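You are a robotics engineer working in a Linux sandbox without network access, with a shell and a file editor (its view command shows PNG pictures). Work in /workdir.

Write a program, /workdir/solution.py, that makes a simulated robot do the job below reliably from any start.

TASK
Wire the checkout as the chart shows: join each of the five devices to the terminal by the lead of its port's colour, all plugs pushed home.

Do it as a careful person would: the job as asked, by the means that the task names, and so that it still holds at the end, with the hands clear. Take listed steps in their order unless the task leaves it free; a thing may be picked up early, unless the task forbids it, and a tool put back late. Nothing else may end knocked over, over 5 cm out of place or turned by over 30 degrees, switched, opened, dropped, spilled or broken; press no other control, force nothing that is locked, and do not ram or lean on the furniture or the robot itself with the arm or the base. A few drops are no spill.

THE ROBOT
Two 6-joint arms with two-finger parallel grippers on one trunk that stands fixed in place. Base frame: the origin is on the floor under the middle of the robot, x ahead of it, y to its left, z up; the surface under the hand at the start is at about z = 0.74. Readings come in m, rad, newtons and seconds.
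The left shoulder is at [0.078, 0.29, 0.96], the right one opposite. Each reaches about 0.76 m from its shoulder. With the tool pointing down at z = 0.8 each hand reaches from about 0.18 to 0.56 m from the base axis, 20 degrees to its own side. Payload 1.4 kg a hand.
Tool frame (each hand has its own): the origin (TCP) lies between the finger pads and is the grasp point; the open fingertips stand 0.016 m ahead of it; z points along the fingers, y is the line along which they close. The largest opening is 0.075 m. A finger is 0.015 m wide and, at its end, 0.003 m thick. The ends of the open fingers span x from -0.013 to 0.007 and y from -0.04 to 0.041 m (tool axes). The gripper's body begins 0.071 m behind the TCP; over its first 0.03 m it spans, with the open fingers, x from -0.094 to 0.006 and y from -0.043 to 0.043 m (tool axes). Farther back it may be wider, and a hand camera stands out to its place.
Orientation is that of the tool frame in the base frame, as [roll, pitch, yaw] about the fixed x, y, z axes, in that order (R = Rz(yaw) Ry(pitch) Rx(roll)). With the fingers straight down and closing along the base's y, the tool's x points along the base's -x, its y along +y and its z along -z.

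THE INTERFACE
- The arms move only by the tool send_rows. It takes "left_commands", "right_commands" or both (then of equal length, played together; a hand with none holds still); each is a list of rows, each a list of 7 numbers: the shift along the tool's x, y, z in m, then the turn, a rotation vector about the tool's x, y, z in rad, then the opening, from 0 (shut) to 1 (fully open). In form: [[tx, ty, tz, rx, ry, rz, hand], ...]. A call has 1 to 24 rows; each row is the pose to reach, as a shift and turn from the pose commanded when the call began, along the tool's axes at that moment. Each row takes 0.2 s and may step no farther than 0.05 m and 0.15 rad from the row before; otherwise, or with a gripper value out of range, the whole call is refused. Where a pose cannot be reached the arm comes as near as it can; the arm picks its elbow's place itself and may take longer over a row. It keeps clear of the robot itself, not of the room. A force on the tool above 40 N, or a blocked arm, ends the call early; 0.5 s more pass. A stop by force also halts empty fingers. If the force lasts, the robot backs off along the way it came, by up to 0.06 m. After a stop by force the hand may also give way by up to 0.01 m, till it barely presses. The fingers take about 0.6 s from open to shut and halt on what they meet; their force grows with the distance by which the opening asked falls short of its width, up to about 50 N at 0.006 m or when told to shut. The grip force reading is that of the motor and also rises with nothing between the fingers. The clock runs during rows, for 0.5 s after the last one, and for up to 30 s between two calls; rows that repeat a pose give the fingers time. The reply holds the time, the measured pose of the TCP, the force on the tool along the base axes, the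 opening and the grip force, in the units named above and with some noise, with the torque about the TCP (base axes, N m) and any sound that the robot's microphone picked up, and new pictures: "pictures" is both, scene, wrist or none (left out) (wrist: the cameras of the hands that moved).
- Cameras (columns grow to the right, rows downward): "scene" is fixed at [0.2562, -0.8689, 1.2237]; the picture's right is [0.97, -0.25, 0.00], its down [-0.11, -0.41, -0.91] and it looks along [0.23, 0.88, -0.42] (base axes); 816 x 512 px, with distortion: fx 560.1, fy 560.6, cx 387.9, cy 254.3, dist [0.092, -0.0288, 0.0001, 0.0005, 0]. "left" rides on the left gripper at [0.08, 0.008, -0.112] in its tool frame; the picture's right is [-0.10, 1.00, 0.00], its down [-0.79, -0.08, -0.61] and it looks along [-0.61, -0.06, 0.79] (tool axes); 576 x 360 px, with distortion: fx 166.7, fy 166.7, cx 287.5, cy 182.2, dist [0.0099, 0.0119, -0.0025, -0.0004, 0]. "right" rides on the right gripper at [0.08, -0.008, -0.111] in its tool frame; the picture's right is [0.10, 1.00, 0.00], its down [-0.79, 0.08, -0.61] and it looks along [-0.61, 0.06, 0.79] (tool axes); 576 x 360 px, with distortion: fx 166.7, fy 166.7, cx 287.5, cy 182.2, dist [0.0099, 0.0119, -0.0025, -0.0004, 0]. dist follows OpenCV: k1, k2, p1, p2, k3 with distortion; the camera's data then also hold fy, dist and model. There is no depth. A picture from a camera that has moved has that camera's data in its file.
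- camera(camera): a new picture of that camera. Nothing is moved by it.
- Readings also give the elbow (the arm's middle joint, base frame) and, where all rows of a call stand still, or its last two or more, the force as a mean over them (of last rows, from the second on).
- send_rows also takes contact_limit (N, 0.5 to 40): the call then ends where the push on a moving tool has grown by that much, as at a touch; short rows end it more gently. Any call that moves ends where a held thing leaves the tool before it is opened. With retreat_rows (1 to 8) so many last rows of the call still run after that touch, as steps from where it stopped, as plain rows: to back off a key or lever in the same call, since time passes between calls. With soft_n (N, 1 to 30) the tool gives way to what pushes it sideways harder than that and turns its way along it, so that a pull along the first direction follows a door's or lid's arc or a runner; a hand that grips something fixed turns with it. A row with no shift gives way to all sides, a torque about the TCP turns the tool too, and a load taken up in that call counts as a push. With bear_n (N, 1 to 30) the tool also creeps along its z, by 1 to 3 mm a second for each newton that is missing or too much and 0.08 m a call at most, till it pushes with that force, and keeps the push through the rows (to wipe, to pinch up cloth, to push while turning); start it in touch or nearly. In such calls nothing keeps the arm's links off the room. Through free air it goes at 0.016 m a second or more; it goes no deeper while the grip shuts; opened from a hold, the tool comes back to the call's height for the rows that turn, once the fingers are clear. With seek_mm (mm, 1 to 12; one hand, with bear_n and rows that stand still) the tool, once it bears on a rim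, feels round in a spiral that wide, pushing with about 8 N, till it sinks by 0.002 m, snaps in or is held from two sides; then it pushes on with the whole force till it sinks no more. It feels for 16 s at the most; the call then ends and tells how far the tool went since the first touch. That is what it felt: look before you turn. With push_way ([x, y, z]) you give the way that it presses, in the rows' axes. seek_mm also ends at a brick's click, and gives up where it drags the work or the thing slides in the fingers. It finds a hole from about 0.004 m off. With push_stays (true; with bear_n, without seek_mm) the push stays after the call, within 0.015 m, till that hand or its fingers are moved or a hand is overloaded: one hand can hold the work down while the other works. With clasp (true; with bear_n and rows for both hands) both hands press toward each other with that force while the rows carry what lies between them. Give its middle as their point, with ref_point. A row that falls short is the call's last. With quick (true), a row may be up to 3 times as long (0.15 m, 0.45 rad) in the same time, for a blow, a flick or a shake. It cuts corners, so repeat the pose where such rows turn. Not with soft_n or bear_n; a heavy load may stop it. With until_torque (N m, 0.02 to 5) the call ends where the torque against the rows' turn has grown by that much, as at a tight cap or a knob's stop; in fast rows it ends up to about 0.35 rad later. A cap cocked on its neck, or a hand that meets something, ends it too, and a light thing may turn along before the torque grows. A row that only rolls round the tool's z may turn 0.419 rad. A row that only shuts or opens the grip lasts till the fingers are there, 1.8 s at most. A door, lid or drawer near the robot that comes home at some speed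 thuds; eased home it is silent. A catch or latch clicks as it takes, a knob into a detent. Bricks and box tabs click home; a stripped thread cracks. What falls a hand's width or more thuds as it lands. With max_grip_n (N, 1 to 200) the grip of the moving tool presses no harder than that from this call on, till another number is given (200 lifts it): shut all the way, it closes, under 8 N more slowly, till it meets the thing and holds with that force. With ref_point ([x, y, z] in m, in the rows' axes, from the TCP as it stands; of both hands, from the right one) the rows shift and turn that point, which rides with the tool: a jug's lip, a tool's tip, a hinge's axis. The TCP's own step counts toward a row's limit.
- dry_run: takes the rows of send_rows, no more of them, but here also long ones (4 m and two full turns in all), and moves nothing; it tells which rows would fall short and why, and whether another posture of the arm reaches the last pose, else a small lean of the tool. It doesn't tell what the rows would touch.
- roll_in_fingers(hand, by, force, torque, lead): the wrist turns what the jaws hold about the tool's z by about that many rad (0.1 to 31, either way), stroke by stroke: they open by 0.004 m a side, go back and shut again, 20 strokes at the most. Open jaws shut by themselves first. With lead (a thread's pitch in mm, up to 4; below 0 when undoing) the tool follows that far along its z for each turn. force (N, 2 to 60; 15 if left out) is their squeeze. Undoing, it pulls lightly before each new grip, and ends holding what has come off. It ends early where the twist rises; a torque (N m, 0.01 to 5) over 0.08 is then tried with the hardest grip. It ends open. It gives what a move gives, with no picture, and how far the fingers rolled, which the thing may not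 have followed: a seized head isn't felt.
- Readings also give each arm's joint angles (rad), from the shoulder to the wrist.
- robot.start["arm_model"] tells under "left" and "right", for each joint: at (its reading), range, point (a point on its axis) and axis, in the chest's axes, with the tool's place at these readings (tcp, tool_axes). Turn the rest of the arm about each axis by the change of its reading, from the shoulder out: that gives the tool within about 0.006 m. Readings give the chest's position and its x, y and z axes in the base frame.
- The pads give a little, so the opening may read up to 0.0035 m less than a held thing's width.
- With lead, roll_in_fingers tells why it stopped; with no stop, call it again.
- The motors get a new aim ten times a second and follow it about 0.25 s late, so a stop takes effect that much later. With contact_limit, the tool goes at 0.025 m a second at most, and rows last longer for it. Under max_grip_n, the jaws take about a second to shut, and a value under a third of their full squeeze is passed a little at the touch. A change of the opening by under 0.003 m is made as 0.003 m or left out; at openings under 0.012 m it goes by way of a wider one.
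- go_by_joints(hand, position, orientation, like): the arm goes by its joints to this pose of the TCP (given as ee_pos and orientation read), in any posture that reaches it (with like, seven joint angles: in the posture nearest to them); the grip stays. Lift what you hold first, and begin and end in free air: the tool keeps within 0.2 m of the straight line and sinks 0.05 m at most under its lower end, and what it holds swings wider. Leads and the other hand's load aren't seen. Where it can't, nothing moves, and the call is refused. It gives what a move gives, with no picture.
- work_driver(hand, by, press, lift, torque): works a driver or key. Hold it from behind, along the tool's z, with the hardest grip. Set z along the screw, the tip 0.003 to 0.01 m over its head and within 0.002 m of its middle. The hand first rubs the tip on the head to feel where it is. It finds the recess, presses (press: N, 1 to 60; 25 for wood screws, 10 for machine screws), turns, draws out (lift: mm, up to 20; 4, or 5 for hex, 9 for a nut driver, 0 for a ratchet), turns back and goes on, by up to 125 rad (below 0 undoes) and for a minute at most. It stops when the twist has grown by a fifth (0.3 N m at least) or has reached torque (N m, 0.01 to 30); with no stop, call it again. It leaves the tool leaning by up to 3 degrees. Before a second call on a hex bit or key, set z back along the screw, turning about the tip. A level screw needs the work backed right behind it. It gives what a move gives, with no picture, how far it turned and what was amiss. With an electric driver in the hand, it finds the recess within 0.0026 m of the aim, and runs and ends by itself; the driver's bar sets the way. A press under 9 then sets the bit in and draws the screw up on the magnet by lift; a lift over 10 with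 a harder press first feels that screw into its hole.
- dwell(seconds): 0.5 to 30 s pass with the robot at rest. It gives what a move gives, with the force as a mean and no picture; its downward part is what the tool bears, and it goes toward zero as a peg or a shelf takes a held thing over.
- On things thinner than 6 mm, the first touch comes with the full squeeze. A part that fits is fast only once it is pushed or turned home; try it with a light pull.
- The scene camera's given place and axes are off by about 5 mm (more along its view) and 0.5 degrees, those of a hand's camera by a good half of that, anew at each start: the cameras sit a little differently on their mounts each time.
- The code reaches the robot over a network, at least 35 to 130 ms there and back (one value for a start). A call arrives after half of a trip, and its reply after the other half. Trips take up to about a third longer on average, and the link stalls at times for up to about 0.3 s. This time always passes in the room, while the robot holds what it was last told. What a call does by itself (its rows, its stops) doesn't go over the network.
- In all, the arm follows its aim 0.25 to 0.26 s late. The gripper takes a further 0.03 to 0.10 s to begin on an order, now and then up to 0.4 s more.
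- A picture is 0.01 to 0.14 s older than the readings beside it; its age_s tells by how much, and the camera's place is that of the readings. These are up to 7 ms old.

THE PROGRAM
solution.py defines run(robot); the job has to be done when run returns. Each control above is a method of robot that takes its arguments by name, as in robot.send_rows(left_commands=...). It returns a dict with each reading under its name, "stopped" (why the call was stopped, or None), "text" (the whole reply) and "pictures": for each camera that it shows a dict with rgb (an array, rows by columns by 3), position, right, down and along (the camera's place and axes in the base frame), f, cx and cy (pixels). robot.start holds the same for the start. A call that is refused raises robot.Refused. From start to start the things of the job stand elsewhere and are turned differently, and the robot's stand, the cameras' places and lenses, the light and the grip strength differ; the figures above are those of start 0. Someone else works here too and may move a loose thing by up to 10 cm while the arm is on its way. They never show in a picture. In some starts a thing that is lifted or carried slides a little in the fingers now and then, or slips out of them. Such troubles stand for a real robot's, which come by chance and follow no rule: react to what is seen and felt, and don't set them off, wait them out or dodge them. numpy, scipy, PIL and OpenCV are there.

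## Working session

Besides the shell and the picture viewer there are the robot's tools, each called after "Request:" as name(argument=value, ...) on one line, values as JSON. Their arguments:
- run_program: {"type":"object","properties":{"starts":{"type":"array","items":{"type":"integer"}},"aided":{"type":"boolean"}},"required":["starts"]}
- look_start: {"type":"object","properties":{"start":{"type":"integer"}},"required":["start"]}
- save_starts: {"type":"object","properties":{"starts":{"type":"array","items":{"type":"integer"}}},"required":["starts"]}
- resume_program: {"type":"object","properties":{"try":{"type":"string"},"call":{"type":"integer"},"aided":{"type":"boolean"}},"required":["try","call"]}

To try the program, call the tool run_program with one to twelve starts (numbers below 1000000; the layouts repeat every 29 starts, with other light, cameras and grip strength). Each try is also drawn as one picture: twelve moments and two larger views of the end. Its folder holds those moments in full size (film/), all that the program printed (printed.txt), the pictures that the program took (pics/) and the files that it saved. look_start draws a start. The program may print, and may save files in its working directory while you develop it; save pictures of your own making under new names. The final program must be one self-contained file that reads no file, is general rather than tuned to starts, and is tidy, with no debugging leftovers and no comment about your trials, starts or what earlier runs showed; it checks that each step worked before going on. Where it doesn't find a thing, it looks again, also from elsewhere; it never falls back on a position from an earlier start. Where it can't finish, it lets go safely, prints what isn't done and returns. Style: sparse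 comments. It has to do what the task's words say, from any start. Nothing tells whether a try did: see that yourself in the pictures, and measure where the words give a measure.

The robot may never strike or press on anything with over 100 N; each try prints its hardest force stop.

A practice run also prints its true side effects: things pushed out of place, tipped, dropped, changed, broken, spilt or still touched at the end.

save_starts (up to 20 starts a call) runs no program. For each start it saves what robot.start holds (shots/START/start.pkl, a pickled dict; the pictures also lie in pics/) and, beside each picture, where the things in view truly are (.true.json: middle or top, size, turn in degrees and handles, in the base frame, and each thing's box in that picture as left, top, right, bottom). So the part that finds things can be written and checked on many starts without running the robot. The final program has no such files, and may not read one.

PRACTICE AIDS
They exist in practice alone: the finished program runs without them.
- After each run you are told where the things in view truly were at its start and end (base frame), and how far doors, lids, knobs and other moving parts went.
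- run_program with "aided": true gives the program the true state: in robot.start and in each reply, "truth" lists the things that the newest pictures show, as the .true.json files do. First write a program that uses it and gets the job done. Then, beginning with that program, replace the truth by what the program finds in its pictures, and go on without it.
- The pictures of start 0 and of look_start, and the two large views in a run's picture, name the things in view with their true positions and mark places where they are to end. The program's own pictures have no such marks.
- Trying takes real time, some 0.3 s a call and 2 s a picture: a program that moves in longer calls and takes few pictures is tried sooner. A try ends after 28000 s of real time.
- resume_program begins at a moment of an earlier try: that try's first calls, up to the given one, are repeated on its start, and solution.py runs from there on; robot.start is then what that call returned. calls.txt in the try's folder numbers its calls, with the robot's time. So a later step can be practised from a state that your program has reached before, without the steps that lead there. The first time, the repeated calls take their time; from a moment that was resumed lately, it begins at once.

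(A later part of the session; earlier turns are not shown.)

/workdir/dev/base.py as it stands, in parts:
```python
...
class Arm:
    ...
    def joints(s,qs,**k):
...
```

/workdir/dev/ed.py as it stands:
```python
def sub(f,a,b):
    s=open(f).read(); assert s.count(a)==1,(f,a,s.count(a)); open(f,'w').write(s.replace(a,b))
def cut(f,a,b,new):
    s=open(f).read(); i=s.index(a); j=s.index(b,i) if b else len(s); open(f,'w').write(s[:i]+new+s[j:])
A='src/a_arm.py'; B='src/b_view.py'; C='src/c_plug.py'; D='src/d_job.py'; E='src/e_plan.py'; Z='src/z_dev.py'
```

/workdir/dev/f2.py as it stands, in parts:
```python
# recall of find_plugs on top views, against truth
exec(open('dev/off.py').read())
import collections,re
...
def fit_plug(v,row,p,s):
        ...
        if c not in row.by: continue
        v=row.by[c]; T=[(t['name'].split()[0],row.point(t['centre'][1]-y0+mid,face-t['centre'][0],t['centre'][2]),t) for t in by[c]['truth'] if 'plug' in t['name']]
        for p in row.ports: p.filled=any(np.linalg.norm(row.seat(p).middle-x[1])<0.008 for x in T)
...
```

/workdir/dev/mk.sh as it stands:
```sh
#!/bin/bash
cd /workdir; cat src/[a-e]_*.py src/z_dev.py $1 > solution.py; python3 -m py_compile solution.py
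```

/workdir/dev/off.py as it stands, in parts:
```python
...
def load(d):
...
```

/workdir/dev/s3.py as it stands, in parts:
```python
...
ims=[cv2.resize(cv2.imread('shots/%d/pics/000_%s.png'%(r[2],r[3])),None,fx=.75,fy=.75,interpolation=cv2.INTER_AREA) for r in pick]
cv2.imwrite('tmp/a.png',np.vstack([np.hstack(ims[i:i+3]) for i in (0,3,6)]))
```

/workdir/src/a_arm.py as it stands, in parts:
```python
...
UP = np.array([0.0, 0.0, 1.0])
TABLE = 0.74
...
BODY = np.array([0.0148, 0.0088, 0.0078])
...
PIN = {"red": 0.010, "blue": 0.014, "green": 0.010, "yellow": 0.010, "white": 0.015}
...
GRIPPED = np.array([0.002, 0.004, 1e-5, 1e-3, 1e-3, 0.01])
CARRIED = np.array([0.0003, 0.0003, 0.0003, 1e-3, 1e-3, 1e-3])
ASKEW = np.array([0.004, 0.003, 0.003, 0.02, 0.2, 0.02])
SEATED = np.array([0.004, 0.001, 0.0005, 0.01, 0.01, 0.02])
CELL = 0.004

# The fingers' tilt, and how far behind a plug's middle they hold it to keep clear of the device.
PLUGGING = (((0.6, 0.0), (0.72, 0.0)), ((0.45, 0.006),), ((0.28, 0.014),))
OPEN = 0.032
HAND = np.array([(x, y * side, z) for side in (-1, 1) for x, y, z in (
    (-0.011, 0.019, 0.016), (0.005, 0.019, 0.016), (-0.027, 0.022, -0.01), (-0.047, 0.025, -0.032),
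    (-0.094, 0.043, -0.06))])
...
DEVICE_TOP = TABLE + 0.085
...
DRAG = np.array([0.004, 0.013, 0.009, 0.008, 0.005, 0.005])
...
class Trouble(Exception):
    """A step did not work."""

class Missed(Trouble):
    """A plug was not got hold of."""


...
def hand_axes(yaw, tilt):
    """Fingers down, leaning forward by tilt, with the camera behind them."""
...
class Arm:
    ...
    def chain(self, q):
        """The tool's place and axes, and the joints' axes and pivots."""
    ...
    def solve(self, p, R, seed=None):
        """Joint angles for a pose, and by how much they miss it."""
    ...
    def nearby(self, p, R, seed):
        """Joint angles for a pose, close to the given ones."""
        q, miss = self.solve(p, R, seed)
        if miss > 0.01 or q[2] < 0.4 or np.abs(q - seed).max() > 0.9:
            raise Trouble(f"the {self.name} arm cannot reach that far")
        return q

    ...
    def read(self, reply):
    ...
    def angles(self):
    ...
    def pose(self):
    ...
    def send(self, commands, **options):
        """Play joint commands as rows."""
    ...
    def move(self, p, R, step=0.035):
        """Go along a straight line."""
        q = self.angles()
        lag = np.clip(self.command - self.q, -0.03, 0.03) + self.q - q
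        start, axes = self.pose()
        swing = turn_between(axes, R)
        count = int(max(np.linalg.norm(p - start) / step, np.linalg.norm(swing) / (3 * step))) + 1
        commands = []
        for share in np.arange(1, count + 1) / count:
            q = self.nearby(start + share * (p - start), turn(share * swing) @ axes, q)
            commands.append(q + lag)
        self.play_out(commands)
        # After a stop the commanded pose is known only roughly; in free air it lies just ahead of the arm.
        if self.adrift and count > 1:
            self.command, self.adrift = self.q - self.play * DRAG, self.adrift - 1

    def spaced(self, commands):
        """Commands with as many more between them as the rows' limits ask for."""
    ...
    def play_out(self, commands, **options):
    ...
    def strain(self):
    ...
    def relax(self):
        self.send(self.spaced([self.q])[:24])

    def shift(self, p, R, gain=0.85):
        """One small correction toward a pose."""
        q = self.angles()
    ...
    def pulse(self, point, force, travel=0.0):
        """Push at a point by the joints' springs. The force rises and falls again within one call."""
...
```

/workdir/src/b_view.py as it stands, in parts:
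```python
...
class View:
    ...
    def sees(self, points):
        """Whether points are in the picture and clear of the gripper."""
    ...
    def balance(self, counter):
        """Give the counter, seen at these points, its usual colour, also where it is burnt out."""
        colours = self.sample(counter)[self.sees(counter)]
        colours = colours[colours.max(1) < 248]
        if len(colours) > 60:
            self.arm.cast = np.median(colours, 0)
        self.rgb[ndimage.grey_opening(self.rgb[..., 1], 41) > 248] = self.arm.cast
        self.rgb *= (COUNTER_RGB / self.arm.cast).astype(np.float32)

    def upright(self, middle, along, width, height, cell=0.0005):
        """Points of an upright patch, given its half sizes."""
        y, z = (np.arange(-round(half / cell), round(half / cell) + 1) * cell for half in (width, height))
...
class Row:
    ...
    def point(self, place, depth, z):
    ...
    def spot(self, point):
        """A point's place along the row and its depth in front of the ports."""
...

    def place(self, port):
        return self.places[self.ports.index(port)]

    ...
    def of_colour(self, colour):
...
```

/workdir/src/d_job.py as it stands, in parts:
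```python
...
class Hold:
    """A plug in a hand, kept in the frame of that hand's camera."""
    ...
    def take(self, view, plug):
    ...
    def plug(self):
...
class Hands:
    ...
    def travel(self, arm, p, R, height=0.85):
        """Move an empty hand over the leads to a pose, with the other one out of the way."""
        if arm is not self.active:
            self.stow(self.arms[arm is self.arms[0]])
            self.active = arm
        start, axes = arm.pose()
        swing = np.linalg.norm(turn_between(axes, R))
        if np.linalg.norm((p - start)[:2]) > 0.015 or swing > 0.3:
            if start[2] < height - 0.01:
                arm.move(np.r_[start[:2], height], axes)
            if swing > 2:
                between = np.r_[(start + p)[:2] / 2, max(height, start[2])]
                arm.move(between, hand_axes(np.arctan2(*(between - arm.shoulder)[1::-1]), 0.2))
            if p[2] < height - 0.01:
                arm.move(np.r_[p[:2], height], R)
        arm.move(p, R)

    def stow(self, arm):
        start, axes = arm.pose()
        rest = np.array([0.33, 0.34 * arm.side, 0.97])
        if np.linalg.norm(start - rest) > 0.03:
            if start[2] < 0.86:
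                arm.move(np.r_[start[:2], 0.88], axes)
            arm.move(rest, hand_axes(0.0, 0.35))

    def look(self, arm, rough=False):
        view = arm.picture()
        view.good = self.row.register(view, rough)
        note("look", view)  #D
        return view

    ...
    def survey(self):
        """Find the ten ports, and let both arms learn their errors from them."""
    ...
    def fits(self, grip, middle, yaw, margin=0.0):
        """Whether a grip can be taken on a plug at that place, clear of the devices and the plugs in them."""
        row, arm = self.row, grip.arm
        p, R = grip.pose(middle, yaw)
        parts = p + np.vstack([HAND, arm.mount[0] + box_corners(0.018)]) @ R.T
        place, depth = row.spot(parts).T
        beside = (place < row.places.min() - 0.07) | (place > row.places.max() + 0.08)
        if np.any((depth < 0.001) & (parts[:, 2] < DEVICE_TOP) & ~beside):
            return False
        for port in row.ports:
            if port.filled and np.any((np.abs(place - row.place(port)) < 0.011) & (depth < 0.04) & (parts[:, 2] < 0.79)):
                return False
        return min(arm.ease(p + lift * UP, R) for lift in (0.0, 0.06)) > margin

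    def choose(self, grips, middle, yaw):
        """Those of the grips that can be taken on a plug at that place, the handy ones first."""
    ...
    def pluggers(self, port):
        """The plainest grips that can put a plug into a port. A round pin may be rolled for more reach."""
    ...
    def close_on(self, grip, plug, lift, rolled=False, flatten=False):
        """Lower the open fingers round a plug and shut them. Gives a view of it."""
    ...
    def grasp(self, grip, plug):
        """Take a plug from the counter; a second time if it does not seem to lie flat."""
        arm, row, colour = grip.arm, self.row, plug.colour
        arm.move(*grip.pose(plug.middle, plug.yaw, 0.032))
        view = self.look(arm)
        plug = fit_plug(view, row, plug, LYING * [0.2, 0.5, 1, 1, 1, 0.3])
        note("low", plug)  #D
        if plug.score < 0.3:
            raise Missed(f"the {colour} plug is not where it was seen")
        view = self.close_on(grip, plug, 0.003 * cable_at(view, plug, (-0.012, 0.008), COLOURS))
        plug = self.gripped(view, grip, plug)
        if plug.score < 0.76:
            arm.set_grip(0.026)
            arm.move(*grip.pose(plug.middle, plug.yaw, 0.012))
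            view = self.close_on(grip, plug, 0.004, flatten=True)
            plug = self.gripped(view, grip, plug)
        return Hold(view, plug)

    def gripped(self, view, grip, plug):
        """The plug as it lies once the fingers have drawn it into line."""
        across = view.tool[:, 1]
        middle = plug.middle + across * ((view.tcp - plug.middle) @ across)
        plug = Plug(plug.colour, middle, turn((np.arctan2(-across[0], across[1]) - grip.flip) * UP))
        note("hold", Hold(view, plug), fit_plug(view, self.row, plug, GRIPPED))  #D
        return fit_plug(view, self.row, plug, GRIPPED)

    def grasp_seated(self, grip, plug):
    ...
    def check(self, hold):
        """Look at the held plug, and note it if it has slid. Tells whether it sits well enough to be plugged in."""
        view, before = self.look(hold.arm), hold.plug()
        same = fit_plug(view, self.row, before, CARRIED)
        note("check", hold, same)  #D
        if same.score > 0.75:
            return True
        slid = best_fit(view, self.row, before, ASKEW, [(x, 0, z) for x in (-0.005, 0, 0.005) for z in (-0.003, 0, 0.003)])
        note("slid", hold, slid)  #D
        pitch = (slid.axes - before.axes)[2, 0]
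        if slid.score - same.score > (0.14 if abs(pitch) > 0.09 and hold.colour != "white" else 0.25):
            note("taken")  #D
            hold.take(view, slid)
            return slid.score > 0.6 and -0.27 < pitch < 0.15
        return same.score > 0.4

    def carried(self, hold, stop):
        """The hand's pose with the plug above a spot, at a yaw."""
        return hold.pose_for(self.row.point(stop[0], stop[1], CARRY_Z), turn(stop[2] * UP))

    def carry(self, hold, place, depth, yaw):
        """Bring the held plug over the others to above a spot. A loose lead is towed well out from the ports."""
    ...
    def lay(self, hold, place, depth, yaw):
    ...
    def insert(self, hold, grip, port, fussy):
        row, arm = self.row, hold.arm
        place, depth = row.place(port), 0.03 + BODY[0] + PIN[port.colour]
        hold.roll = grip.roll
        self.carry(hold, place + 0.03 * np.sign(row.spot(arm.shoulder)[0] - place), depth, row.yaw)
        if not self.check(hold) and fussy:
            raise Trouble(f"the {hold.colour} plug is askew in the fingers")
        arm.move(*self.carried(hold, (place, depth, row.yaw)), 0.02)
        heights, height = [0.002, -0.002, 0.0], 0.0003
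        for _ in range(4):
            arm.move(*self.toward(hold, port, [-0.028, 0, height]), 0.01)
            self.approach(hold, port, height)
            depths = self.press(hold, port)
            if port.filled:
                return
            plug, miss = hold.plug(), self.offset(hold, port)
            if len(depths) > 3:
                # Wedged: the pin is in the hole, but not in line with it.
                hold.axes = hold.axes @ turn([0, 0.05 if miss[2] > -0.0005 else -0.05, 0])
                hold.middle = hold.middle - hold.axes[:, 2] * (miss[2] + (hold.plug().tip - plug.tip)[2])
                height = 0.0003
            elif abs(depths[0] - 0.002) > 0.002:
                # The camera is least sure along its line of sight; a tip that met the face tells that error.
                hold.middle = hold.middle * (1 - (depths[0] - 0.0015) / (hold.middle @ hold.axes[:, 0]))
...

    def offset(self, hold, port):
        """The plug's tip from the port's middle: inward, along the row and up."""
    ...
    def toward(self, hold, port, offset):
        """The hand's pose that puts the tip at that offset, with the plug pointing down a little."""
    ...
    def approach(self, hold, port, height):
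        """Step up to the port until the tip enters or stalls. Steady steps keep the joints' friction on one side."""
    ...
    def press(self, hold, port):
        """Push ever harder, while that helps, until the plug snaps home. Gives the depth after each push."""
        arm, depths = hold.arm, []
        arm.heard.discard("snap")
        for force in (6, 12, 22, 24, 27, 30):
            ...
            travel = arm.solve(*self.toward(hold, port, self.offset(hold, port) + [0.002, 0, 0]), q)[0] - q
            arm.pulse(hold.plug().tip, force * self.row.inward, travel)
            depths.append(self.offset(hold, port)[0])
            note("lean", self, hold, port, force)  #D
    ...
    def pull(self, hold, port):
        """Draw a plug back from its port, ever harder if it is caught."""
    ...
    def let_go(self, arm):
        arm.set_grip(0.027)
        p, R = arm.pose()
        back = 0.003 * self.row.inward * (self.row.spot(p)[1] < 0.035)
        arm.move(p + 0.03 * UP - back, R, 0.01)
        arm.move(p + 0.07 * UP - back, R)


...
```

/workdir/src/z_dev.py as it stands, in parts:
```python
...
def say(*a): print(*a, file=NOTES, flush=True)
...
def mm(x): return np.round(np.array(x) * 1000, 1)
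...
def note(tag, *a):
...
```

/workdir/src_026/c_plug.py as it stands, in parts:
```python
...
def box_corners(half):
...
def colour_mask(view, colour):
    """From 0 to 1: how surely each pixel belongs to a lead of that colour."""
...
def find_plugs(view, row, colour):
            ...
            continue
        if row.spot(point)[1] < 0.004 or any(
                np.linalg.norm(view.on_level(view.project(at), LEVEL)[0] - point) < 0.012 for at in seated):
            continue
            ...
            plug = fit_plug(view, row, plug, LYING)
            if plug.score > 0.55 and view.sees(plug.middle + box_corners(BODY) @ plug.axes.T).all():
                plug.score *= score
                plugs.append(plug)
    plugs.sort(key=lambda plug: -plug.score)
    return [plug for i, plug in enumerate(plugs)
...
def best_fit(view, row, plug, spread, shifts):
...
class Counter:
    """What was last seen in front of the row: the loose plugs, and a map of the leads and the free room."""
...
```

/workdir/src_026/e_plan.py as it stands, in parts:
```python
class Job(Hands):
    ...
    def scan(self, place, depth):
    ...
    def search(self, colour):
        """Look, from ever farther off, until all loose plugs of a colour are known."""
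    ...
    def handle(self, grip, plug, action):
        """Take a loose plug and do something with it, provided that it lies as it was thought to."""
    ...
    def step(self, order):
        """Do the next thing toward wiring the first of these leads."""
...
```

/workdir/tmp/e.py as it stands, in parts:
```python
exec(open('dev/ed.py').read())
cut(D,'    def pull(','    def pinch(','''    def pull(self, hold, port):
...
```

```bash
cd /workdir; cp -r src src_030; cat > tmp/e1.py <<'E'
exec(open('dev/ed.py').read())
sub(A,'''CARRIED = np.array([0.0003, 0.0003, 0.0003, 1e-3, 1e-3, 1e-3])
''','''CARRIED = np.array([0.0003, 0.0003, 0.0003, 1e-3, 1e-3, 1e-3])
SLID = np.array([0.003, 0.002, 0.002, 1e-3, 1e-3, 1e-3])
''')
sub(A,'''CELL = 0.004
''','''SLIDES = [(x, 0, z) for x in (-0.005, 0, 0.005) for z in (-0.003, 0, 0.003)]
CELL = 0.004
''')
sub(A,"q[2] < 0.4 or","q[2] < min(0.4, seed[2]) or")
sub(A,'''        if self.adrift and count > 1:
            self.command, self.adrift = self.q - self.play * DRAG, self.adrift - 1
''','''        if self.adrift and count > 1 and np.linalg.norm(self.pose()[0] - p) < 0.012:
            self.command, self.adrift = self.q - self.play * DRAG, self.adrift - 1

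    def rise(self, height, step=0.035, aside=0.0):
        """Lift the hand, nearer to the shoulder if the arm would come to full stretch."""
        p, R = self.pose()
        for share in np.arange(0, 0.15, 0.01):
            to = np.r_[(p + aside + share * (self.shoulder - p))[:2], height]
            q, miss = self.solve(to, R, self.angles())
            if q[2] > min(0.6, self.q[2]) and miss < 0.001:
                break
        self.move(to, R, step)

    def glide(self, p, R):
        """A move in free air: along a straight line, or else by the joints."""
        try:
            self.move(p, R)
        except Unreachable:
            q, miss = self.solve(p, R)
            heights = [self.chain(between)[0][2] for between in np.linspace(self.angles(), q, 9)]
            if miss > 0.01 or min(heights) < min(heights[0], p[2]) - 0.015:
                raise
            self.play_out([q + self.q - self.angles()])
''')
sub(A,'''raise Trouble(f"the {self.name} arm cannot reach that far")''','''raise Unreachable(f"the {self.name} arm cannot reach that far")''')
sub(A,'''class Missed(Trouble):''','''class Unreachable(Trouble):
    """An arm cannot take a pose."""


class Missed(Trouble):''')
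sub(A,'''        self.send(self.spaced([self.q])[:24])
''','''        self.send(self.spaced([self.q])[:24])
        if self.strain() > 0.015:
            self.command, self.adrift = self.q.copy(), 2
''')
cut(D,"            if start[2] < height - 0.01:\n","    def look(self",'''            if start[2] < height - 0.01:
                arm.rise(height)
            if swing > 2:
                between = np.r_[(start + p)[:2] / 2, max(height, start[2])]
                arm.glide(between, hand_axes(np.arctan2(*(between - arm.shoulder)[1::-1]), 0.2))
            arm.glide(np.r_[p[:2], max(height, p[2])] if p[2] < height - 0.01 else p, R)
            if p[2] >= height - 0.01:
                return
        arm.move(p, R)

    def stow(self, arm):
        start = arm.pose()[0]
        rest = np.array([0.33, 0.34 * arm.side, 0.97])
        if np.linalg.norm(start - rest) > 0.03:
            if start[2] < 0.86:
                arm.rise(0.88)
            arm.glide(rest, hand_axes(0.0, 0.35))

''')
sub(D,'''        p, R = arm.pose()
        back = 0.003 * self.row.inward * (self.row.spot(p)[1] < 0.035)
        arm.move(p + 0.03 * UP - back, R, 0.01)
        arm.move(p + 0.07 * UP - back, R)
''','''        p = arm.pose()[0]
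        arm.rise(p[2] + 0.03, 0.01, -0.003 * self.row.inward * (self.row.spot(p)[1] < 0.035))
        arm.rise(p[2] + 0.07)
''')
sub(D,'''        if plug.score < 0.76:
''','''        if plug.score < 0.8 and abs(best_fit(view, row, plug, ASKEW, SLIDES).axes[2, 0]) > 0.08:
''')
sub(D,"self.close_on(grip, plug, 0.004, flatten=True)","self.close_on(grip, plug, 0.003, flatten=True)")
sub(D,'''        note("hold", Hold(view, plug), fit_plug(view, self.row, plug, GRIPPED))  #D
        return fit_plug(view, self.row, plug, GRIPPED)
''','''        fitted = fit_plug(view, self.row, plug, GRIPPED)
        if abs((fitted.middle - middle) @ plug.axes[:, 0] - 0.001) > 0.004:
            fitted = fit_plug(view, self.row, plug, GRIPPED * [0.01, 1, 1, 1, 1, 1])
        note("hold", Hold(view, plug), fitted)  #D
        return fitted
''')
cut(D,"        slid = best_fit(view, self.row, before, ASKEW","    def carried(",'''        slid, askew = (best_fit(view, self.row, before, spread, SLIDES) for spread in (SLID, ASKEW))
        note("slid", hold, slid)  #D
        note("slid", hold, askew)  #D
        pitch = (askew.axes - before.axes)[2, 0]
        if abs(pitch) > 0.09 and askew.score - max(same.score, slid.score) > (0.25 if hold.colour == "white" else 0.14):
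            note("taken askew")  #D
            hold.take(view, askew)
            return askew.score > 0.6 and -0.27 < pitch < 0.15
        if slid.score - same.score > 0.25:
            note("taken slid")  #D
            hold.take(view, slid)
            return slid.score > 0.6
        return same.score > 0.4

''')
sub(D,'''                height = 0.0003
            elif abs''','''                height = 0.0003
                self.pull(hold, port)
            elif abs''')
sub(D,'''        arm, depths = hold.arm, []
''','''        arm, depths, level = hold.arm, [], self.offset(hold, port)[2]
''')
sub(D,'''            arm.pulse(hold.plug().tip, force * self.row.inward, travel)
''','''            # A plug wedges when its rear rides up, so the push slants down, the more the more it has risen.
            slant = SLANT * np.clip(0.08 + 100 * (self.offset(hold, port)[2] - level), 0.08, 0.3)
            arm.pulse(hold.plug().tip, force * (self.row.inward - slant * UP), travel)
''')
sub(A,"OPEN = 0.032\n","OPEN = 0.032\nSLANT = 1  #D\n")
E
python3 tmp/e1.py; python3 dev/f2.py 'runs/030_*' 2>&1 | cut -c1-130 | head -50
```

```text
blue 110 0.973 [0.56 0.78 0.83]
green 151 0.96 [0.61 0.76 0.81]
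red 155 1.0 [0.63 0.75 0.79]
white 102 0.853 [0.53 0.69 0.76]
yellow 109 0.982 [0.55 0.76 0.82]
030_start11 37 white [-0.033  0.093] 90  [(0.85, np.float64(0.55))]
030_start13 42 yellow [-0.429  0.   ] 90  []
030_start13 42 white [-0.143  0.053] 90  []
030_start13 42 white [-0.243  0.092] 90  []
030_start13 44 white [-0.243  0.092] 90  []
030_start13 46 white [-0.243  0.092] 90  []
030_start13 249 white [-0.143  0.053] 90  []
030_start13 249 white [-0.243  0.092] 90  []
030_start18 42 white [-0.134  0.088] 90  []
030_start18 42 white [-0.236  0.123] 90  []
030_start20 42 white [-0.223  0.084] 90  []
030_start20 161 blue [-0.002  0.172] 90  [(0.67, np.float64(0.41))]
030_start20 202 blue [-0.002  0.172] 90  [(0.81, np.float64(0.53))]
030_start22 42 white [-0.133  0.097] 90  []
030_start22 103 white [-0.031  0.061] 90  [(0.88, np.float64(0.53))]
030_start23 42 white [-0.089  0.07 ] 90  []
030_start8 99 yellow [-0.316  0.143] 90  [(0.85, np.float64(0.49))]
030_start8 364 green [0.261 0.142] 90  [(0.82, np.float64(0.47))]
030_start9 33 green [ 0.389 -0.035] 90  []
030_start9 42 white [-0.145  0.12 ] 90  []
030_start9 42 white [-0.234  0.058] 90  []
030_start9 49 blue [0.179 0.038] 90  [(0.89, np.float64(0.54))]
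030_start9 49 green [ 0.389 -0.035] 90  []
030_start9 53 green [ 0.389 -0.035] 90  []
030_start9 490 green [ 0.389 -0.035] 90  []
030_start9 494 green [ 0.389 -0.035] 90  []
false 0
```

```bash
cd /workdir; cat > dev/f3.py <<'E'
# view + white mask side by side: f3.py colour run:call ...
exec(open('dev/off.py').read())
ims=[]
for a in sys.argv[2:]:
    d,c=a.split(':'); row=load('runs/'+d); v=row.by[int(c)]
    im=np.clip(v.rgb[...,::-1]*1.1,0,255).astype(np.uint8).copy(); m=(colour_mask(v,sys.argv[1])*255).astype(np.uint8)
    cv2.putText(im,a,(5,15),0,0.5,(0,255,255)); ims.append(np.hstack([im,np.dstack([m]*3)])[:250])
cv2.imwrite('tmp/a.png',np.vstack(ims))
E
python3 dev/f3.py white 030_start13:42 030_start13:249 030_start18:42 030_start9:42
```

```text
(no output)
```

View /workdir/tmp/a.png

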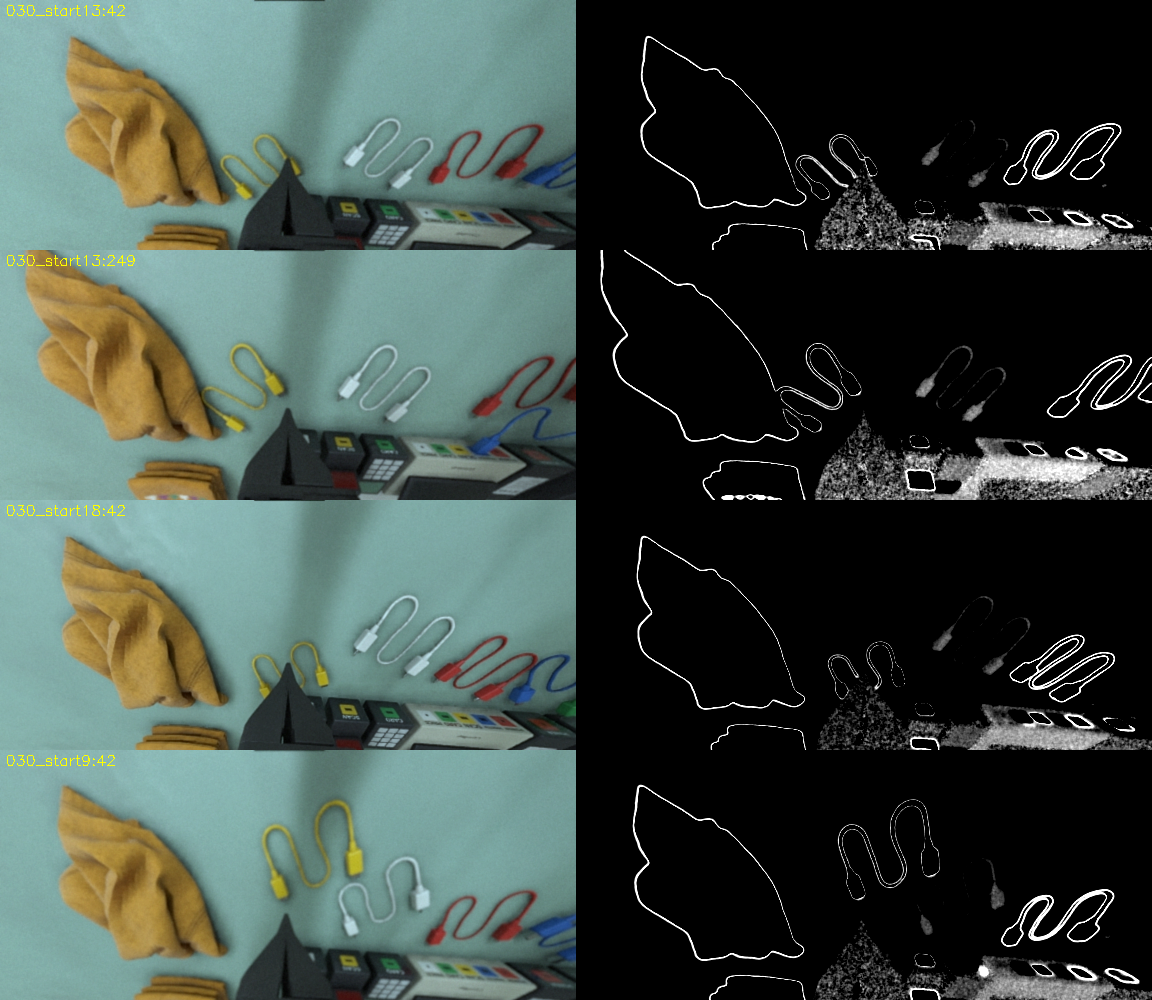

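```bash
cd /workdir; cat > tmp/e2.py <<'E'
exec(open('dev/ed.py').read())
sub(B,'''        if len(colours) > 60:
            self.arm.cast = np.median(colours, 0)
''','''        if len(colours) > 60:
            hues = colours / (colours.sum(1, keepdims=True) + 1)
            likeness = (np.abs(hues[:, None] - hues[::5]).max(2) < 0.012) & (hues[::5, 1] > hues[::5, 0])
            colours = colours[likeness[:, likeness.sum(0).argmax()]]
        if len(colours) > 60:
            self.arm.cast = np.median(colours, 0)
''')
sub(C,'''        if row.spot(point)[1] < 0.004 or any(
''','''        if row.covers(point) or any(
''')
sub(C,'''            if plug.score > 0.55 and view.sees(plug.middle + box_corners(BODY) @ plug.axes.T).all():
                plug.score *= score
''','''            plug.score *= score
            if plug.score > 0.38 and view.sees(plug.middle + box_corners(BODY) @ plug.axes.T).all():
''')
sub(B,'''    def place(self, port):
''','''    def covers(self, points):
        """Whether points lie behind the line of the ports, where the devices stand."""
        place, depth = np.moveaxis(self.spot(points), -1, 0)
        return (depth < 0.002) & (place > self.places.min() - 0.07) & (place < self.places.max() + 0.08)

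    def place(self, port):
''')
sub(D,'''        beside = (place < row.places.min() - 0.07) | (place > row.places.max() + 0.08)
        if np.any((depth < 0.001) & (parts[:, 2] < DEVICE_TOP) & ~beside):
''','''        if np.any(row.covers(parts) & (parts[:, 2] < DEVICE_TOP)):
''')
sub(B,"(depth < 0.002)","(depth < 0.001)")
s=open('dev/off.py').read()
open('dev/off.py','w').write(s+'''
def rebalance(v,row):
    v.balance(row.point(v.eye @ row.along + np.linspace(-0.25, 0.25, 40)[:, None, None], np.linspace(0.01, 0.2, 20)[:, None], TABLE))
''')
sub('dev/f2.py',"        v=row.by[c]; T=","        v=row.by[c]; rebalance(v,row); T=")
E
python3 tmp/e2.py; python3 dev/f2.py 'runs/030_*' 2>&1 | cut -c1-130 | head -50
```

```text
blue 110 0.991 [0.53 0.78 0.82]
green 151 1.0 [0.6  0.76 0.81]
red 155 1.0 [0.63 0.76 0.79]
white 102 1.0 [0.54 0.7  0.76]
yellow 109 1.0 [0.55 0.75 0.82]
030_start20 161 blue [-0.002  0.172] 90  [(0.67, np.float64(0.27))]
false 0
```

```bash
cd /workdir; cat > dev/x6.py <<'E'
def main(job):
    global SLANT
    row = job.row
    job.survey(); job.counter = Counter(row)
    job.scan(-0.2, 0.15); job.search('white')
    port = row.of_colour('white')[0]
    real = job.close_on
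    job.close_on = lambda grip, plug, lift, *a, **k: real(grip, plug, 0.004, *a, **k)
    for i in range(8):
        SLANT = (i + int(row.places[0] * 1e6)) % 2
        job.search('white')
        plug = min(job.counter.plugs['white'], key=lambda p: row.spot(p.middle)[0])
        grips = job.choose(job.pluggers(port), plug.middle, plug.yaw)
        def action(hold, grip=None):
            grip = grips[0]; arm = hold.arm
            place, depth = row.place(port), 0.03 + BODY[0] + PIN[port.colour]
            job.carry(hold, place + 0.03 * np.sign(row.spot(arm.shoulder)[0] - place), depth, row.yaw)
            job.check(hold)
            arm.move(*job.carried(hold, (place, depth, row.yaw)), 0.02)
            arm.move(*job.toward(hold, port, [-0.028, 0, 0.0003]), 0.01)
            job.approach(hold, port, 0.0003)
            d = job.press(hold, port)
            say(REC.n, 'RESULT', SLANT, port.filled, mm(d))
            job.pull(hold, port)
            job.lay(hold, place - 0.01, 0.1, row.yaw)
        try:
            if grips: note('wire', job, plug, grips[0], port); job.handle(grips[0], plug, action)
            else: job.shift(plug, lambda s: 0 * s[..., 0], job.pluggers(port))
        except Trouble as t: note('TROUBLE', t)
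E
dev/mk.sh dev/x6.py
```

```text
(no output)
```

Request:
run_program(starts=[23,10,3,12,21,14], aided=true)

```text
start 23: the program ran to its end; ended at 427 s after 352 calls; force stops 1, the hardest at 40 N; side effects: none; picture: runs/031_start23/film.png
truly, at the start (base frame, m): blue lead middle [0.363, 0.168, 0.743]; blue plug middle [0.376, 0.232, 0.748], turned -68.0 degrees; blue plug middle [0.418, 0.132, 0.748], turned -68.0 degrees; red lead middle [0.36, 0.021, 0.743]; red plug middle [0.388, 0.079, 0.748], turned -83.0 degrees; red plug middle [0.401, -0.029, 0.748], turned -83.0 degrees; green lead middle [0.398, 0.395, 0.743]; green plug middle [0.456, 0.421, 0.748], turned -123.0 degrees; green plug middle [0.398, 0.33, 0.748], turned -123.0 degrees; yellow lead middle [0.363, -0.288, 0.743]; yellow plug middle [0.408, -0.243, 0.748], turned -103.0 degrees; yellow plug middle [0.384, -0.348, 0.748], turned -103.0 degrees; white lead middle [0.348, -0.121, 0.743]; white plug middle [0.404, -0.087, 0.748], turned -114.0 degrees; white plug middle [0.36, -0.186, 0.748], turned -114.0 degrees
truly, at the end (base frame, m): blue lead middle [0.363, 0.168, 0.743]; blue plug middle [0.376, 0.232, 0.748], turned -68.0 degrees; blue plug middle [0.418, 0.132, 0.748], turned -68.0 degrees; red lead middle [0.36, 0.021, 0.743]; red plug middle [0.388, 0.079, 0.748], turned -83.0 degrees; red plug middle [0.401, -0.029, 0.748], turned -83.0 degrees; green lead middle [0.398, 0.395, 0.743]; green plug middle [0.456, 0.421, 0.748], turned -123.0 degrees; green plug middle [0.398, 0.33, 0.748], turned -123.0 degrees; yellow lead middle [0.348, -0.293, 0.743]; yellow plug middle [0.386, -0.217, 0.748], turned -80.0 degrees; yellow plug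 middle [0.38, -0.349, 0.748], turned -83.0 degrees; white lead middle [0.388, -0.277, 0.769]; white plug middle [0.374, -0.247, 0.75], turned -41.0 degrees; white plug middle [0.459, -0.255, 0.773], turned -90.0 degrees; orange t-shirt middle [0.411, -0.508, 0.766], its own corners (two of the hem, then the upper outer ends) [[0.418, -0.49, 0.741], [0.36, -0.524, 0.741], [0.324, -0.546, 0.745], [0.484, -0.442, 0.741]], the middle of its top edge [0.296, -0.508, 0.741], 24% lying open
cpu 20.658149647 FILLED 1 {'red': 0, 'blue': 0, 'green': 0, 'yellow': 0, 'white': 0}

start 10: the program ran to its end; ended at 565 s after 478 calls; force stops 0; side effects: none; picture: runs/031_start10/film.png
truly, at the start (base frame, m): blue lead middle [0.32, 0.24, 0.743]; blue plug middle [0.368, 0.284, 0.748], turned -103.0 degrees; blue plug middle [0.344, 0.179, 0.748], turned -103.0 degrees; red lead middle [0.367, 0.082, 0.743]; red plug middle [0.408, 0.131, 0.748], turned -97.0 degrees; red plug middle [0.395, 0.024, 0.748], turned -97.0 degrees; green lead middle [0.379, 0.423, 0.743]; green plug middle [0.397, 0.484, 0.748], turned -74.0 degrees; green plug middle [0.427, 0.38, 0.748], turned -74.0 degrees; yellow lead middle [0.371, -0.232, 0.743]; yellow plug middle [0.384, -0.169, 0.748], turned -69.0 degrees; yellow plug middle [0.423, -0.27, 0.748], turned -69.0 degrees; white lead middle [0.379, -0.071, 0.743]; white plug middle [0.416, -0.018, 0.748], turned -90.0 degrees; white plug middle [0.416, -0.126, 0.748], turned -90.0 degrees; orange t-shirt middle [0.411, -0.458, 0.766], its own corners (two of the hem, then the upper outer ends) [[0.419, -0.44, 0.741], [0.36, -0.474, 0.741], [0.324, -0.496, 0.745], [0.484, -0.392, 0.741]], the middle of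 its top edge [0.296, -0.458, 0.741], 24% lying open
truly, at the end (base frame, m): blue lead middle [0.32, 0.24, 0.743]; blue plug middle [0.368, 0.284, 0.748], turned -103.0 degrees; blue plug middle [0.344, 0.179, 0.748], turned -103.0 degrees; red lead middle [0.367, 0.082, 0.743]; red plug middle [0.408, 0.131, 0.748], turned -97.0 degrees; red plug middle [0.395, 0.024, 0.748], turned -97.0 degrees; green lead middle [0.379, 0.423, 0.743]; green plug middle [0.397, 0.484, 0.748], turned -74.0 degrees; green plug middle [0.427, 0.38, 0.748], turned -74.0 degrees; yellow lead middle [0.371, -0.223, 0.743]; yellow plug middle [0.381, -0.156, 0.748], turned -64.0 degrees; yellow plug middle [0.424, -0.267, 0.748], turned -74.0 degrees; white lead middle [0.362, -0.148, 0.748]; white plug middle [0.419, -0.101, 0.748], turned -110.0 degrees; white plug middle [0.381, -0.216, 0.75], turned -103.0 degrees; orange t-shirt middle [0.411, -0.458, 0.766], its own corners (two of the hem, then the upper outer ends) [[0.419, -0.44, 0.741], [0.36, -0.474, 0.741], [0.324, -0.496, 0.745], [0.484, -0.392, 0.741]], the middle of its top edge [0.296, -0.458, 0.741], 24% lying open
cpu 19.804681299 FILLED 0 {'red': 0, 'blue': 0, 'green': 0, 'yellow': 0, 'white': 0}

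start 3: the program ran to its end; ended at 534 s after 460 calls; force stops 0; side effects: none; picture: runs/031_start3/film.png
truly, at the start (base frame, m): blue lead middle [0.417, 0.147, 0.743]; blue plug middle [0.472, 0.182, 0.748], turned -113.0 degrees; blue plug middle [0.429, 0.083, 0.748], turned -113.0 degrees; red lead middle [0.46, 0.043, 0.746]; red plug middle [0.5, 0.095, 0.748], turned -115.0 degrees; red plug middle [0.455, -0.003, 0.748], turned -115.0 degrees; green lead middle [0.342, 0.268, 0.743]; green plug middle [0.35, 0.331, 0.748], turned -65.0 degrees; green plug middle [0.396, 0.233, 0.748], turned -65.0 degrees; yellow lead middle [0.439, -0.37, 0.743]; yellow plug middle [0.486, -0.327, 0.748], turned -105.0 degrees; yellow plug middle [0.458, -0.431, 0.748], turned -105.0 degrees; white lead middle [0.459, -0.104, 0.743]; white plug middle [0.497, -0.052, 0.748], turned -91.0 degrees; white plug middle [0.495, -0.16, 0.748], turned -91.0 degrees
truly, at the end (base frame, m): blue lead middle [0.417, 0.147, 0.743]; blue plug middle [0.472, 0.182, 0.748], turned -113.0 degrees; blue plug middle [0.429, 0.083, 0.748], turned -113.0 degrees; red lead middle [0.46, 0.043, 0.746]; red plug middle [0.5, 0.095, 0.748], turned -115.0 degrees; red plug middle [0.455, -0.003, 0.748], turned -115.0 degrees; green lead middle [0.342, 0.268, 0.743]; green plug middle [0.35, 0.331, 0.748], turned -65.0 degrees; green plug middle [0.396, 0.233, 0.748], turned -65.0 degrees; yellow lead middle [0.441, -0.378, 0.743]; yellow plug middle [0.487, -0.329, 0.748], turned -93.0 degrees; yellow plug middle [0.458, -0.431, 0.748], turned -105.0 degrees; white lead middle [0.409, -0.257, 0.743]; white plug middle [0.463, -0.2, 0.748], turned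 -97.0 degrees; white plug middle [0.434, -0.315, 0.748], turned -92.0 degrees; orange t-shirt middle [0.461, -0.558, 0.766], its own corners (two of the hem, then the upper outer ends) [[0.468, -0.54, 0.741], [0.41, -0.574, 0.741], [0.374, -0.596, 0.745], [0.534, -0.492, 0.741]], the middle of its top edge [0.346, -0.558, 0.741], 24% lying open
cpu 19.997615968 FILLED 0 {'red': 0, 'blue': 0, 'green': 0, 'yellow': 0, 'white': 0}

start 12: the program ran to its end; ended at 587 s after 500 calls; force stops 0; side effects: none; picture: runs/031_start12/film.png
truly, at the start (base frame, m): blue lead middle [0.396, 0.137, 0.743]; blue plug middle [0.437, 0.188, 0.748], turned -94.0 degrees; blue plug middle [0.429, 0.081, 0.748], turned -94.0 degrees; red lead middle [0.432, -0.016, 0.743]; red plug middle [0.473, 0.034, 0.748], turned -96.0 degrees; red plug middle [0.461, -0.074, 0.748], turned -96.0 degrees; green lead middle [0.344, 0.297, 0.743]; green plug middle [0.389, 0.342, 0.748], turned -102.0 degrees; green plug middle [0.366, 0.236, 0.748], turned -102.0 degrees; yellow lead middle [0.34, -0.245, 0.743]; yellow plug middle [0.347, -0.181, 0.748], turned -64.0 degrees; yellow plug middle [0.394, -0.279, 0.748], turned -64.0 degrees; white lead middle [0.4, -0.18, 0.744]; white plug middle [0.428, -0.118, 0.748], turned -81.0 degrees; white plug middle [0.447, -0.226, 0.748], turned -75.0 degrees
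truly, at the end (base frame, m): blue lead middle [0.396, 0.137, 0.743]; blue plug middle [0.437, 0.188, 0.748], turned -94.0 degrees; blue plug middle [0.429, 0.081, 0.748], turned -94.0 degrees; red lead middle [0.432, -0.016, 0.743]; red plug middle [0.473, 0.034, 0.748], turned -96.0 degrees; red plug middle [0.461, -0.074, 0.748], turned -96.0 degrees; green lead middle [0.344, 0.297, 0.743]; green plug middle [0.389, 0.342, 0.748], turned -102.0 degrees; green plug middle [0.366, 0.236, 0.748], turned -102.0 degrees; yellow lead middle [0.353, -0.245, 0.743]; yellow plug middle [0.347, -0.182, 0.748], turned -62.0 degrees; yellow plug middle [0.421, -0.267, 0.748], turned -46.0 degrees; white lead middle [0.403, -0.261, 0.75]; white plug middle [0.451, -0.194, 0.748], turned -85.0 degrees; white plug middle [0.432, -0.314, 0.748], turned -88.0 degrees; orange t-shirt middle [0.461, -0.558, 0.766], its own corners (two of the hem, then the upper outer ends) [[0.468, -0.54, 0.741], [0.41, -0.574, 0.741], [0.374, -0.596, 0.745], [0.534, -0.492, 0.741]], the middle of its top edge [0.346, -0.558, 0.741], 24% lying open
cpu 21.332748601 FILLED 0 {'red': 0, 'blue': 0, 'green': 0, 'yellow': 0, 'white': 0}

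start 21: the program ran to its end; ended at 611 s after 511 calls; force stops 0; side effects: none; picture: runs/031_start21/film.png
truly, at the start (base frame, m): blue lead middle [0.396, 0.231, 0.743]; blue plug middle [0.423, 0.29, 0.748], turned -81.0 degrees; blue plug middle [0.44, 0.183, 0.748], turned -81.0 degrees; red lead middle [0.339, 0.093, 0.743]; red plug middle [0.362, 0.153, 0.748], turned -78.0 degrees; red plug middle [0.385, 0.047, 0.748], turned -78.0 degrees; green lead middle [0.357, 0.434, 0.743]; green plug middle [0.411, 0.466, 0.748], turned -116.0 degrees; green plug middle [0.363, 0.369, 0.748], turned -116.0 degrees; yellow lead middle [0.259, -0.192, 0.743]; yellow plug middle [0.272, -0.129, 0.748], turned -70.0 degrees; yellow plug middle [0.31, -0.231, 0.748], turned -70.0 degrees; white lead middle [0.355, -0.099, 0.743]; white plug middle [0.37, -0.036, 0.748], turned -68.0 degrees; white plug middle [0.41, -0.136, 0.748], turned -68.0 degrees
truly, at the end (base frame, m): blue lead middle [0.396, 0.231, 0.743]; blue plug middle [0.423, 0.29, 0.748], turned -81.0 degrees; blue plug middle [0.44, 0.183, 0.748], turned -81.0 degrees; red lead middle [0.339, 0.093, 0.743]; red plug middle [0.362, 0.153, 0.748], turned -78.0 degrees; red plug middle [0.385, 0.047, 0.748], turned -78.0 degrees; green lead middle [0.357, 0.434, 0.743]; green plug middle [0.411, 0.466, 0.748], turned -116.0 degrees; green plug middle [0.363, 0.369, 0.748], turned -116.0 degrees; yellow lead middle [0.257, -0.191, 0.743]; yellow plug middle [0.272, -0.129, 0.748], turned -71.0 degrees; yellow plug middle [0.31, -0.231, 0.748], turned -71.0 degrees; white lead middle [0.357, -0.16, 0.743]; white plug middle [0.413, -0.107, 0.748], turned -100.0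 degrees; white plug middle [0.38, -0.215, 0.748], turned -92.0 degrees; orange t-shirt middle [0.411, -0.458, 0.766], its own corners (two of the hem, then the upper outer ends) [[0.419, -0.44, 0.741], [0.36, -0.474, 0.741], [0.324, -0.496, 0.745], [0.484, -0.392, 0.741]], the middle of its top edge [0.296, -0.458, 0.741], 24% lying open
cpu 21.238849347 FILLED 0 {'red': 0, 'blue': 0, 'green': 0, 'yellow': 0, 'white': 0}

start 14: the program ran to its end; ended at 570 s after 459 calls; force stops 0; side effects: none; picture: runs/031_start14/film.png
truly, at the start (base frame, m): blue lead middle [0.41, 0.116, 0.743]; blue plug middle [0.421, 0.18, 0.748], turned -66.0 degrees; blue plug middle [0.465, 0.082, 0.748], turned -66.0 degrees; red lead middle [0.382, -0.019, 0.743]; red plug middle [0.417, 0.035, 0.748], turned -90.0 degrees; red plug middle [0.416, -0.073, 0.748], turned -90.0 degrees; green lead middle [0.444, 0.328, 0.743]; green plug middle [0.469, 0.387, 0.748], turned -81.0 degrees; green plug middle [0.487, 0.28, 0.748], turned -80.0 degrees; yellow lead middle [0.395, -0.324, 0.743]; yellow plug middle [0.433, -0.273, 0.748], turned -94.0 degrees; yellow plug middle [0.425, -0.381, 0.748], turned -94.0 degrees; white lead middle [0.402, -0.176, 0.743]; white plug middle [0.443, -0.125, 0.748], turned -94.0 degrees; white plug middle [0.436, -0.233, 0.748], turned -94.0 degrees
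truly, at the end (base frame, m): blue lead middle [0.41, 0.116, 0.743]; blue plug middle [0.421, 0.18, 0.748], turned -66.0 degrees; blue plug middle [0.465, 0.082, 0.748], turned -66.0 degrees; red lead middle [0.382, -0.019, 0.743]; red plug middle [0.417, 0.035, 0.748], turned -90.0 degrees; red plug middle [0.416, -0.073, 0.748], turned -90.0 degrees; green lead middle [0.444, 0.328, 0.743]; green plug middle [0.469, 0.387, 0.748], turned -81.0 degrees; green plug middle [0.487, 0.28, 0.748], turned -80.0 degrees; yellow lead middle [0.389, -0.324, 0.743]; yellow plug middle [0.424, -0.279, 0.748], turned -100.0 degrees; yellow plug middle [0.424, -0.382, 0.748], turned -93.0 degrees; white lead middle [0.397, -0.257, 0.751]; white plug middle [0.447, -0.198, 0.748], turned -93.0 degrees; white plug middle [0.425, -0.316, 0.75], turned -92.0 degrees; orange t-shirt middle [0.461, -0.558, 0.766], its own corners (two of the hem, then the upper outer ends) [[0.468, -0.54, 0.741], [0.41, -0.574, 0.741], [0.374, -0.596, 0.745], [0.534, -0.492, 0.741]], the middle of its top edge [0.346, -0.558, 0.741], 24% lying open
cpu 20.029910046 FILLED 0 {'red': 0, 'blue': 0, 'green': 0, 'yellow': 0, 'white': 0}
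```

```bash
cd /workdir; grep -h RESULT runs/031_*/notes.txt | awk '{print $3,$4}' | sort | uniq -c; grep -E "RESULT|TROUBLE|STOPPED" runs/031_*/notes.txt | grep -v "True \[[^]]*\]$" | cut -c6-130 | head -30; python3 - <<'E'
import pickle,glob,numpy as np,collections
R=collections.defaultdict(list)
for d in sorted(glob.glob('/workdir/runs/031_*')):
    D=pickle.load(open(d+'/log.pkl','rb')); seq=[]
    res={int(l.split()[0]):l.split()[2] for l in open(d+'/notes.txt') if 'RESULT' in l}
    for e in D['ev']:
        if e[1]=='step': step=e
        if e[1]=='lean': seq.append(e)
        if e[1]=='end':
            R[res[e[0]]].append((len(seq),seq[-1][8]['tilt']-step[8]['tilt'],seq[-1][8]['tilt']-90,(seq[-1][5][2]-step[5][2])*1000)); seq=[]
for k,v in R.items(): v=np.array(v); print(k,len(v),v.mean(0).round(2),v.std(0).round(2),collections.Counter(v[:,0].tolist()))
E
```

```text
      6 0 False
     14 0 True
      4 1 False
     19 1 True
031_start12/notes.txt:183   STOPPED stopped in row 10 (right hand): the arm was blocked; the commanded pos
031_start12/notes.txt:184 RESULT 0 False [ 4.5  7.4 10.4 10.2]
031_start14/notes.txt:121   STOPPED stopped in row 10 (right hand): the arm was blocked; the commanded pos
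031_start14/notes.txt:122 RESULT 1 False [ 4.9  6.7 10.8 11.7 10.9]
031_start14/notes.txt:173 RESULT 1 False [5.3 5.2 4.5]
031_start14/notes.txt:222   STOPPED stopped in row 11 (right hand): the arm was blocked; the commanded pos
031_start14/notes.txt:278 RESULT 1 False [5.8 5.6 6. ]
031_start14/notes.txt:395   STOPPED stopped in row 9 (right hand): the arm was blocked; the commanded pose
031_start14/notes.txt:396 RESULT 1 False [ 4.7  5.  11.1 11.8 10.8]
031_start14/notes.txt:446 RESULT 0 False [4.4 4.6 4.9]
031_start21/notes.txt:69   STOPPED stopped in row 11 (right hand): the arm was blocked; the commanded pos
031_start21/notes.txt:70 RESULT 0 False [ 6.1  9.8 12.1 12.5 11.8]
031_start23/notes.txt:77   STOPPED stopped in row 10 (right hand): the arm was blocked; the commanded pos
031_start23/notes.txt:166 TROUBLE the fingers did not get round the white plug
031_start23/notes.txt:181 TROUBLE the fingers did not get round the white plug
031_start23/notes.txt:231 TROUBLE the white plug did not come out
031_start23/notes.txt:280 TROUBLE the right arm fell short
031_start23/notes.txt:290 TROUBLE the white plug is not where it was seen
031_start23/notes.txt:338   STOPPED stopped in row 1 (right hand): the force on the tool passed its limit 
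031_start23/notes.txt:352 TROUBLE the right arm was stopped: stopped in row 1 (right hand): the force on the tool passed its 
031_start3/notes.txt:73   STOPPED stopped in row 11 (right hand): the arm was blocked; the commanded pos
031_start3/notes.txt:74 RESULT 0 False [0.8 3.6 7.8 8.1 7.7]
031_start3/notes.txt:285   STOPPED stopped in row 10 (right hand): the arm was blocked; the commanded pos
031_start3/notes.txt:286 RESULT 0 False [ 3.9  8.5 10.3  9.6]
031_start3/notes.txt:336   STOPPED stopped in row 10 (right hand): the arm was blocked; the commanded pos
031_start3/notes.txt:337 RESULT 0 False [1.6 4.3 8.1 7.4]
1 23 [3.26 1.   0.22 0.92] [0.67 0.83 1.38 0.75] Counter({3.0: 20, 5.0: 3})
0 20 [ 3.55 -0.05 -1.15  1.65] [0.67 1.6  2.26 1.18] Counter({3.0: 11, 4.0: 7, 5.0: 2})
```

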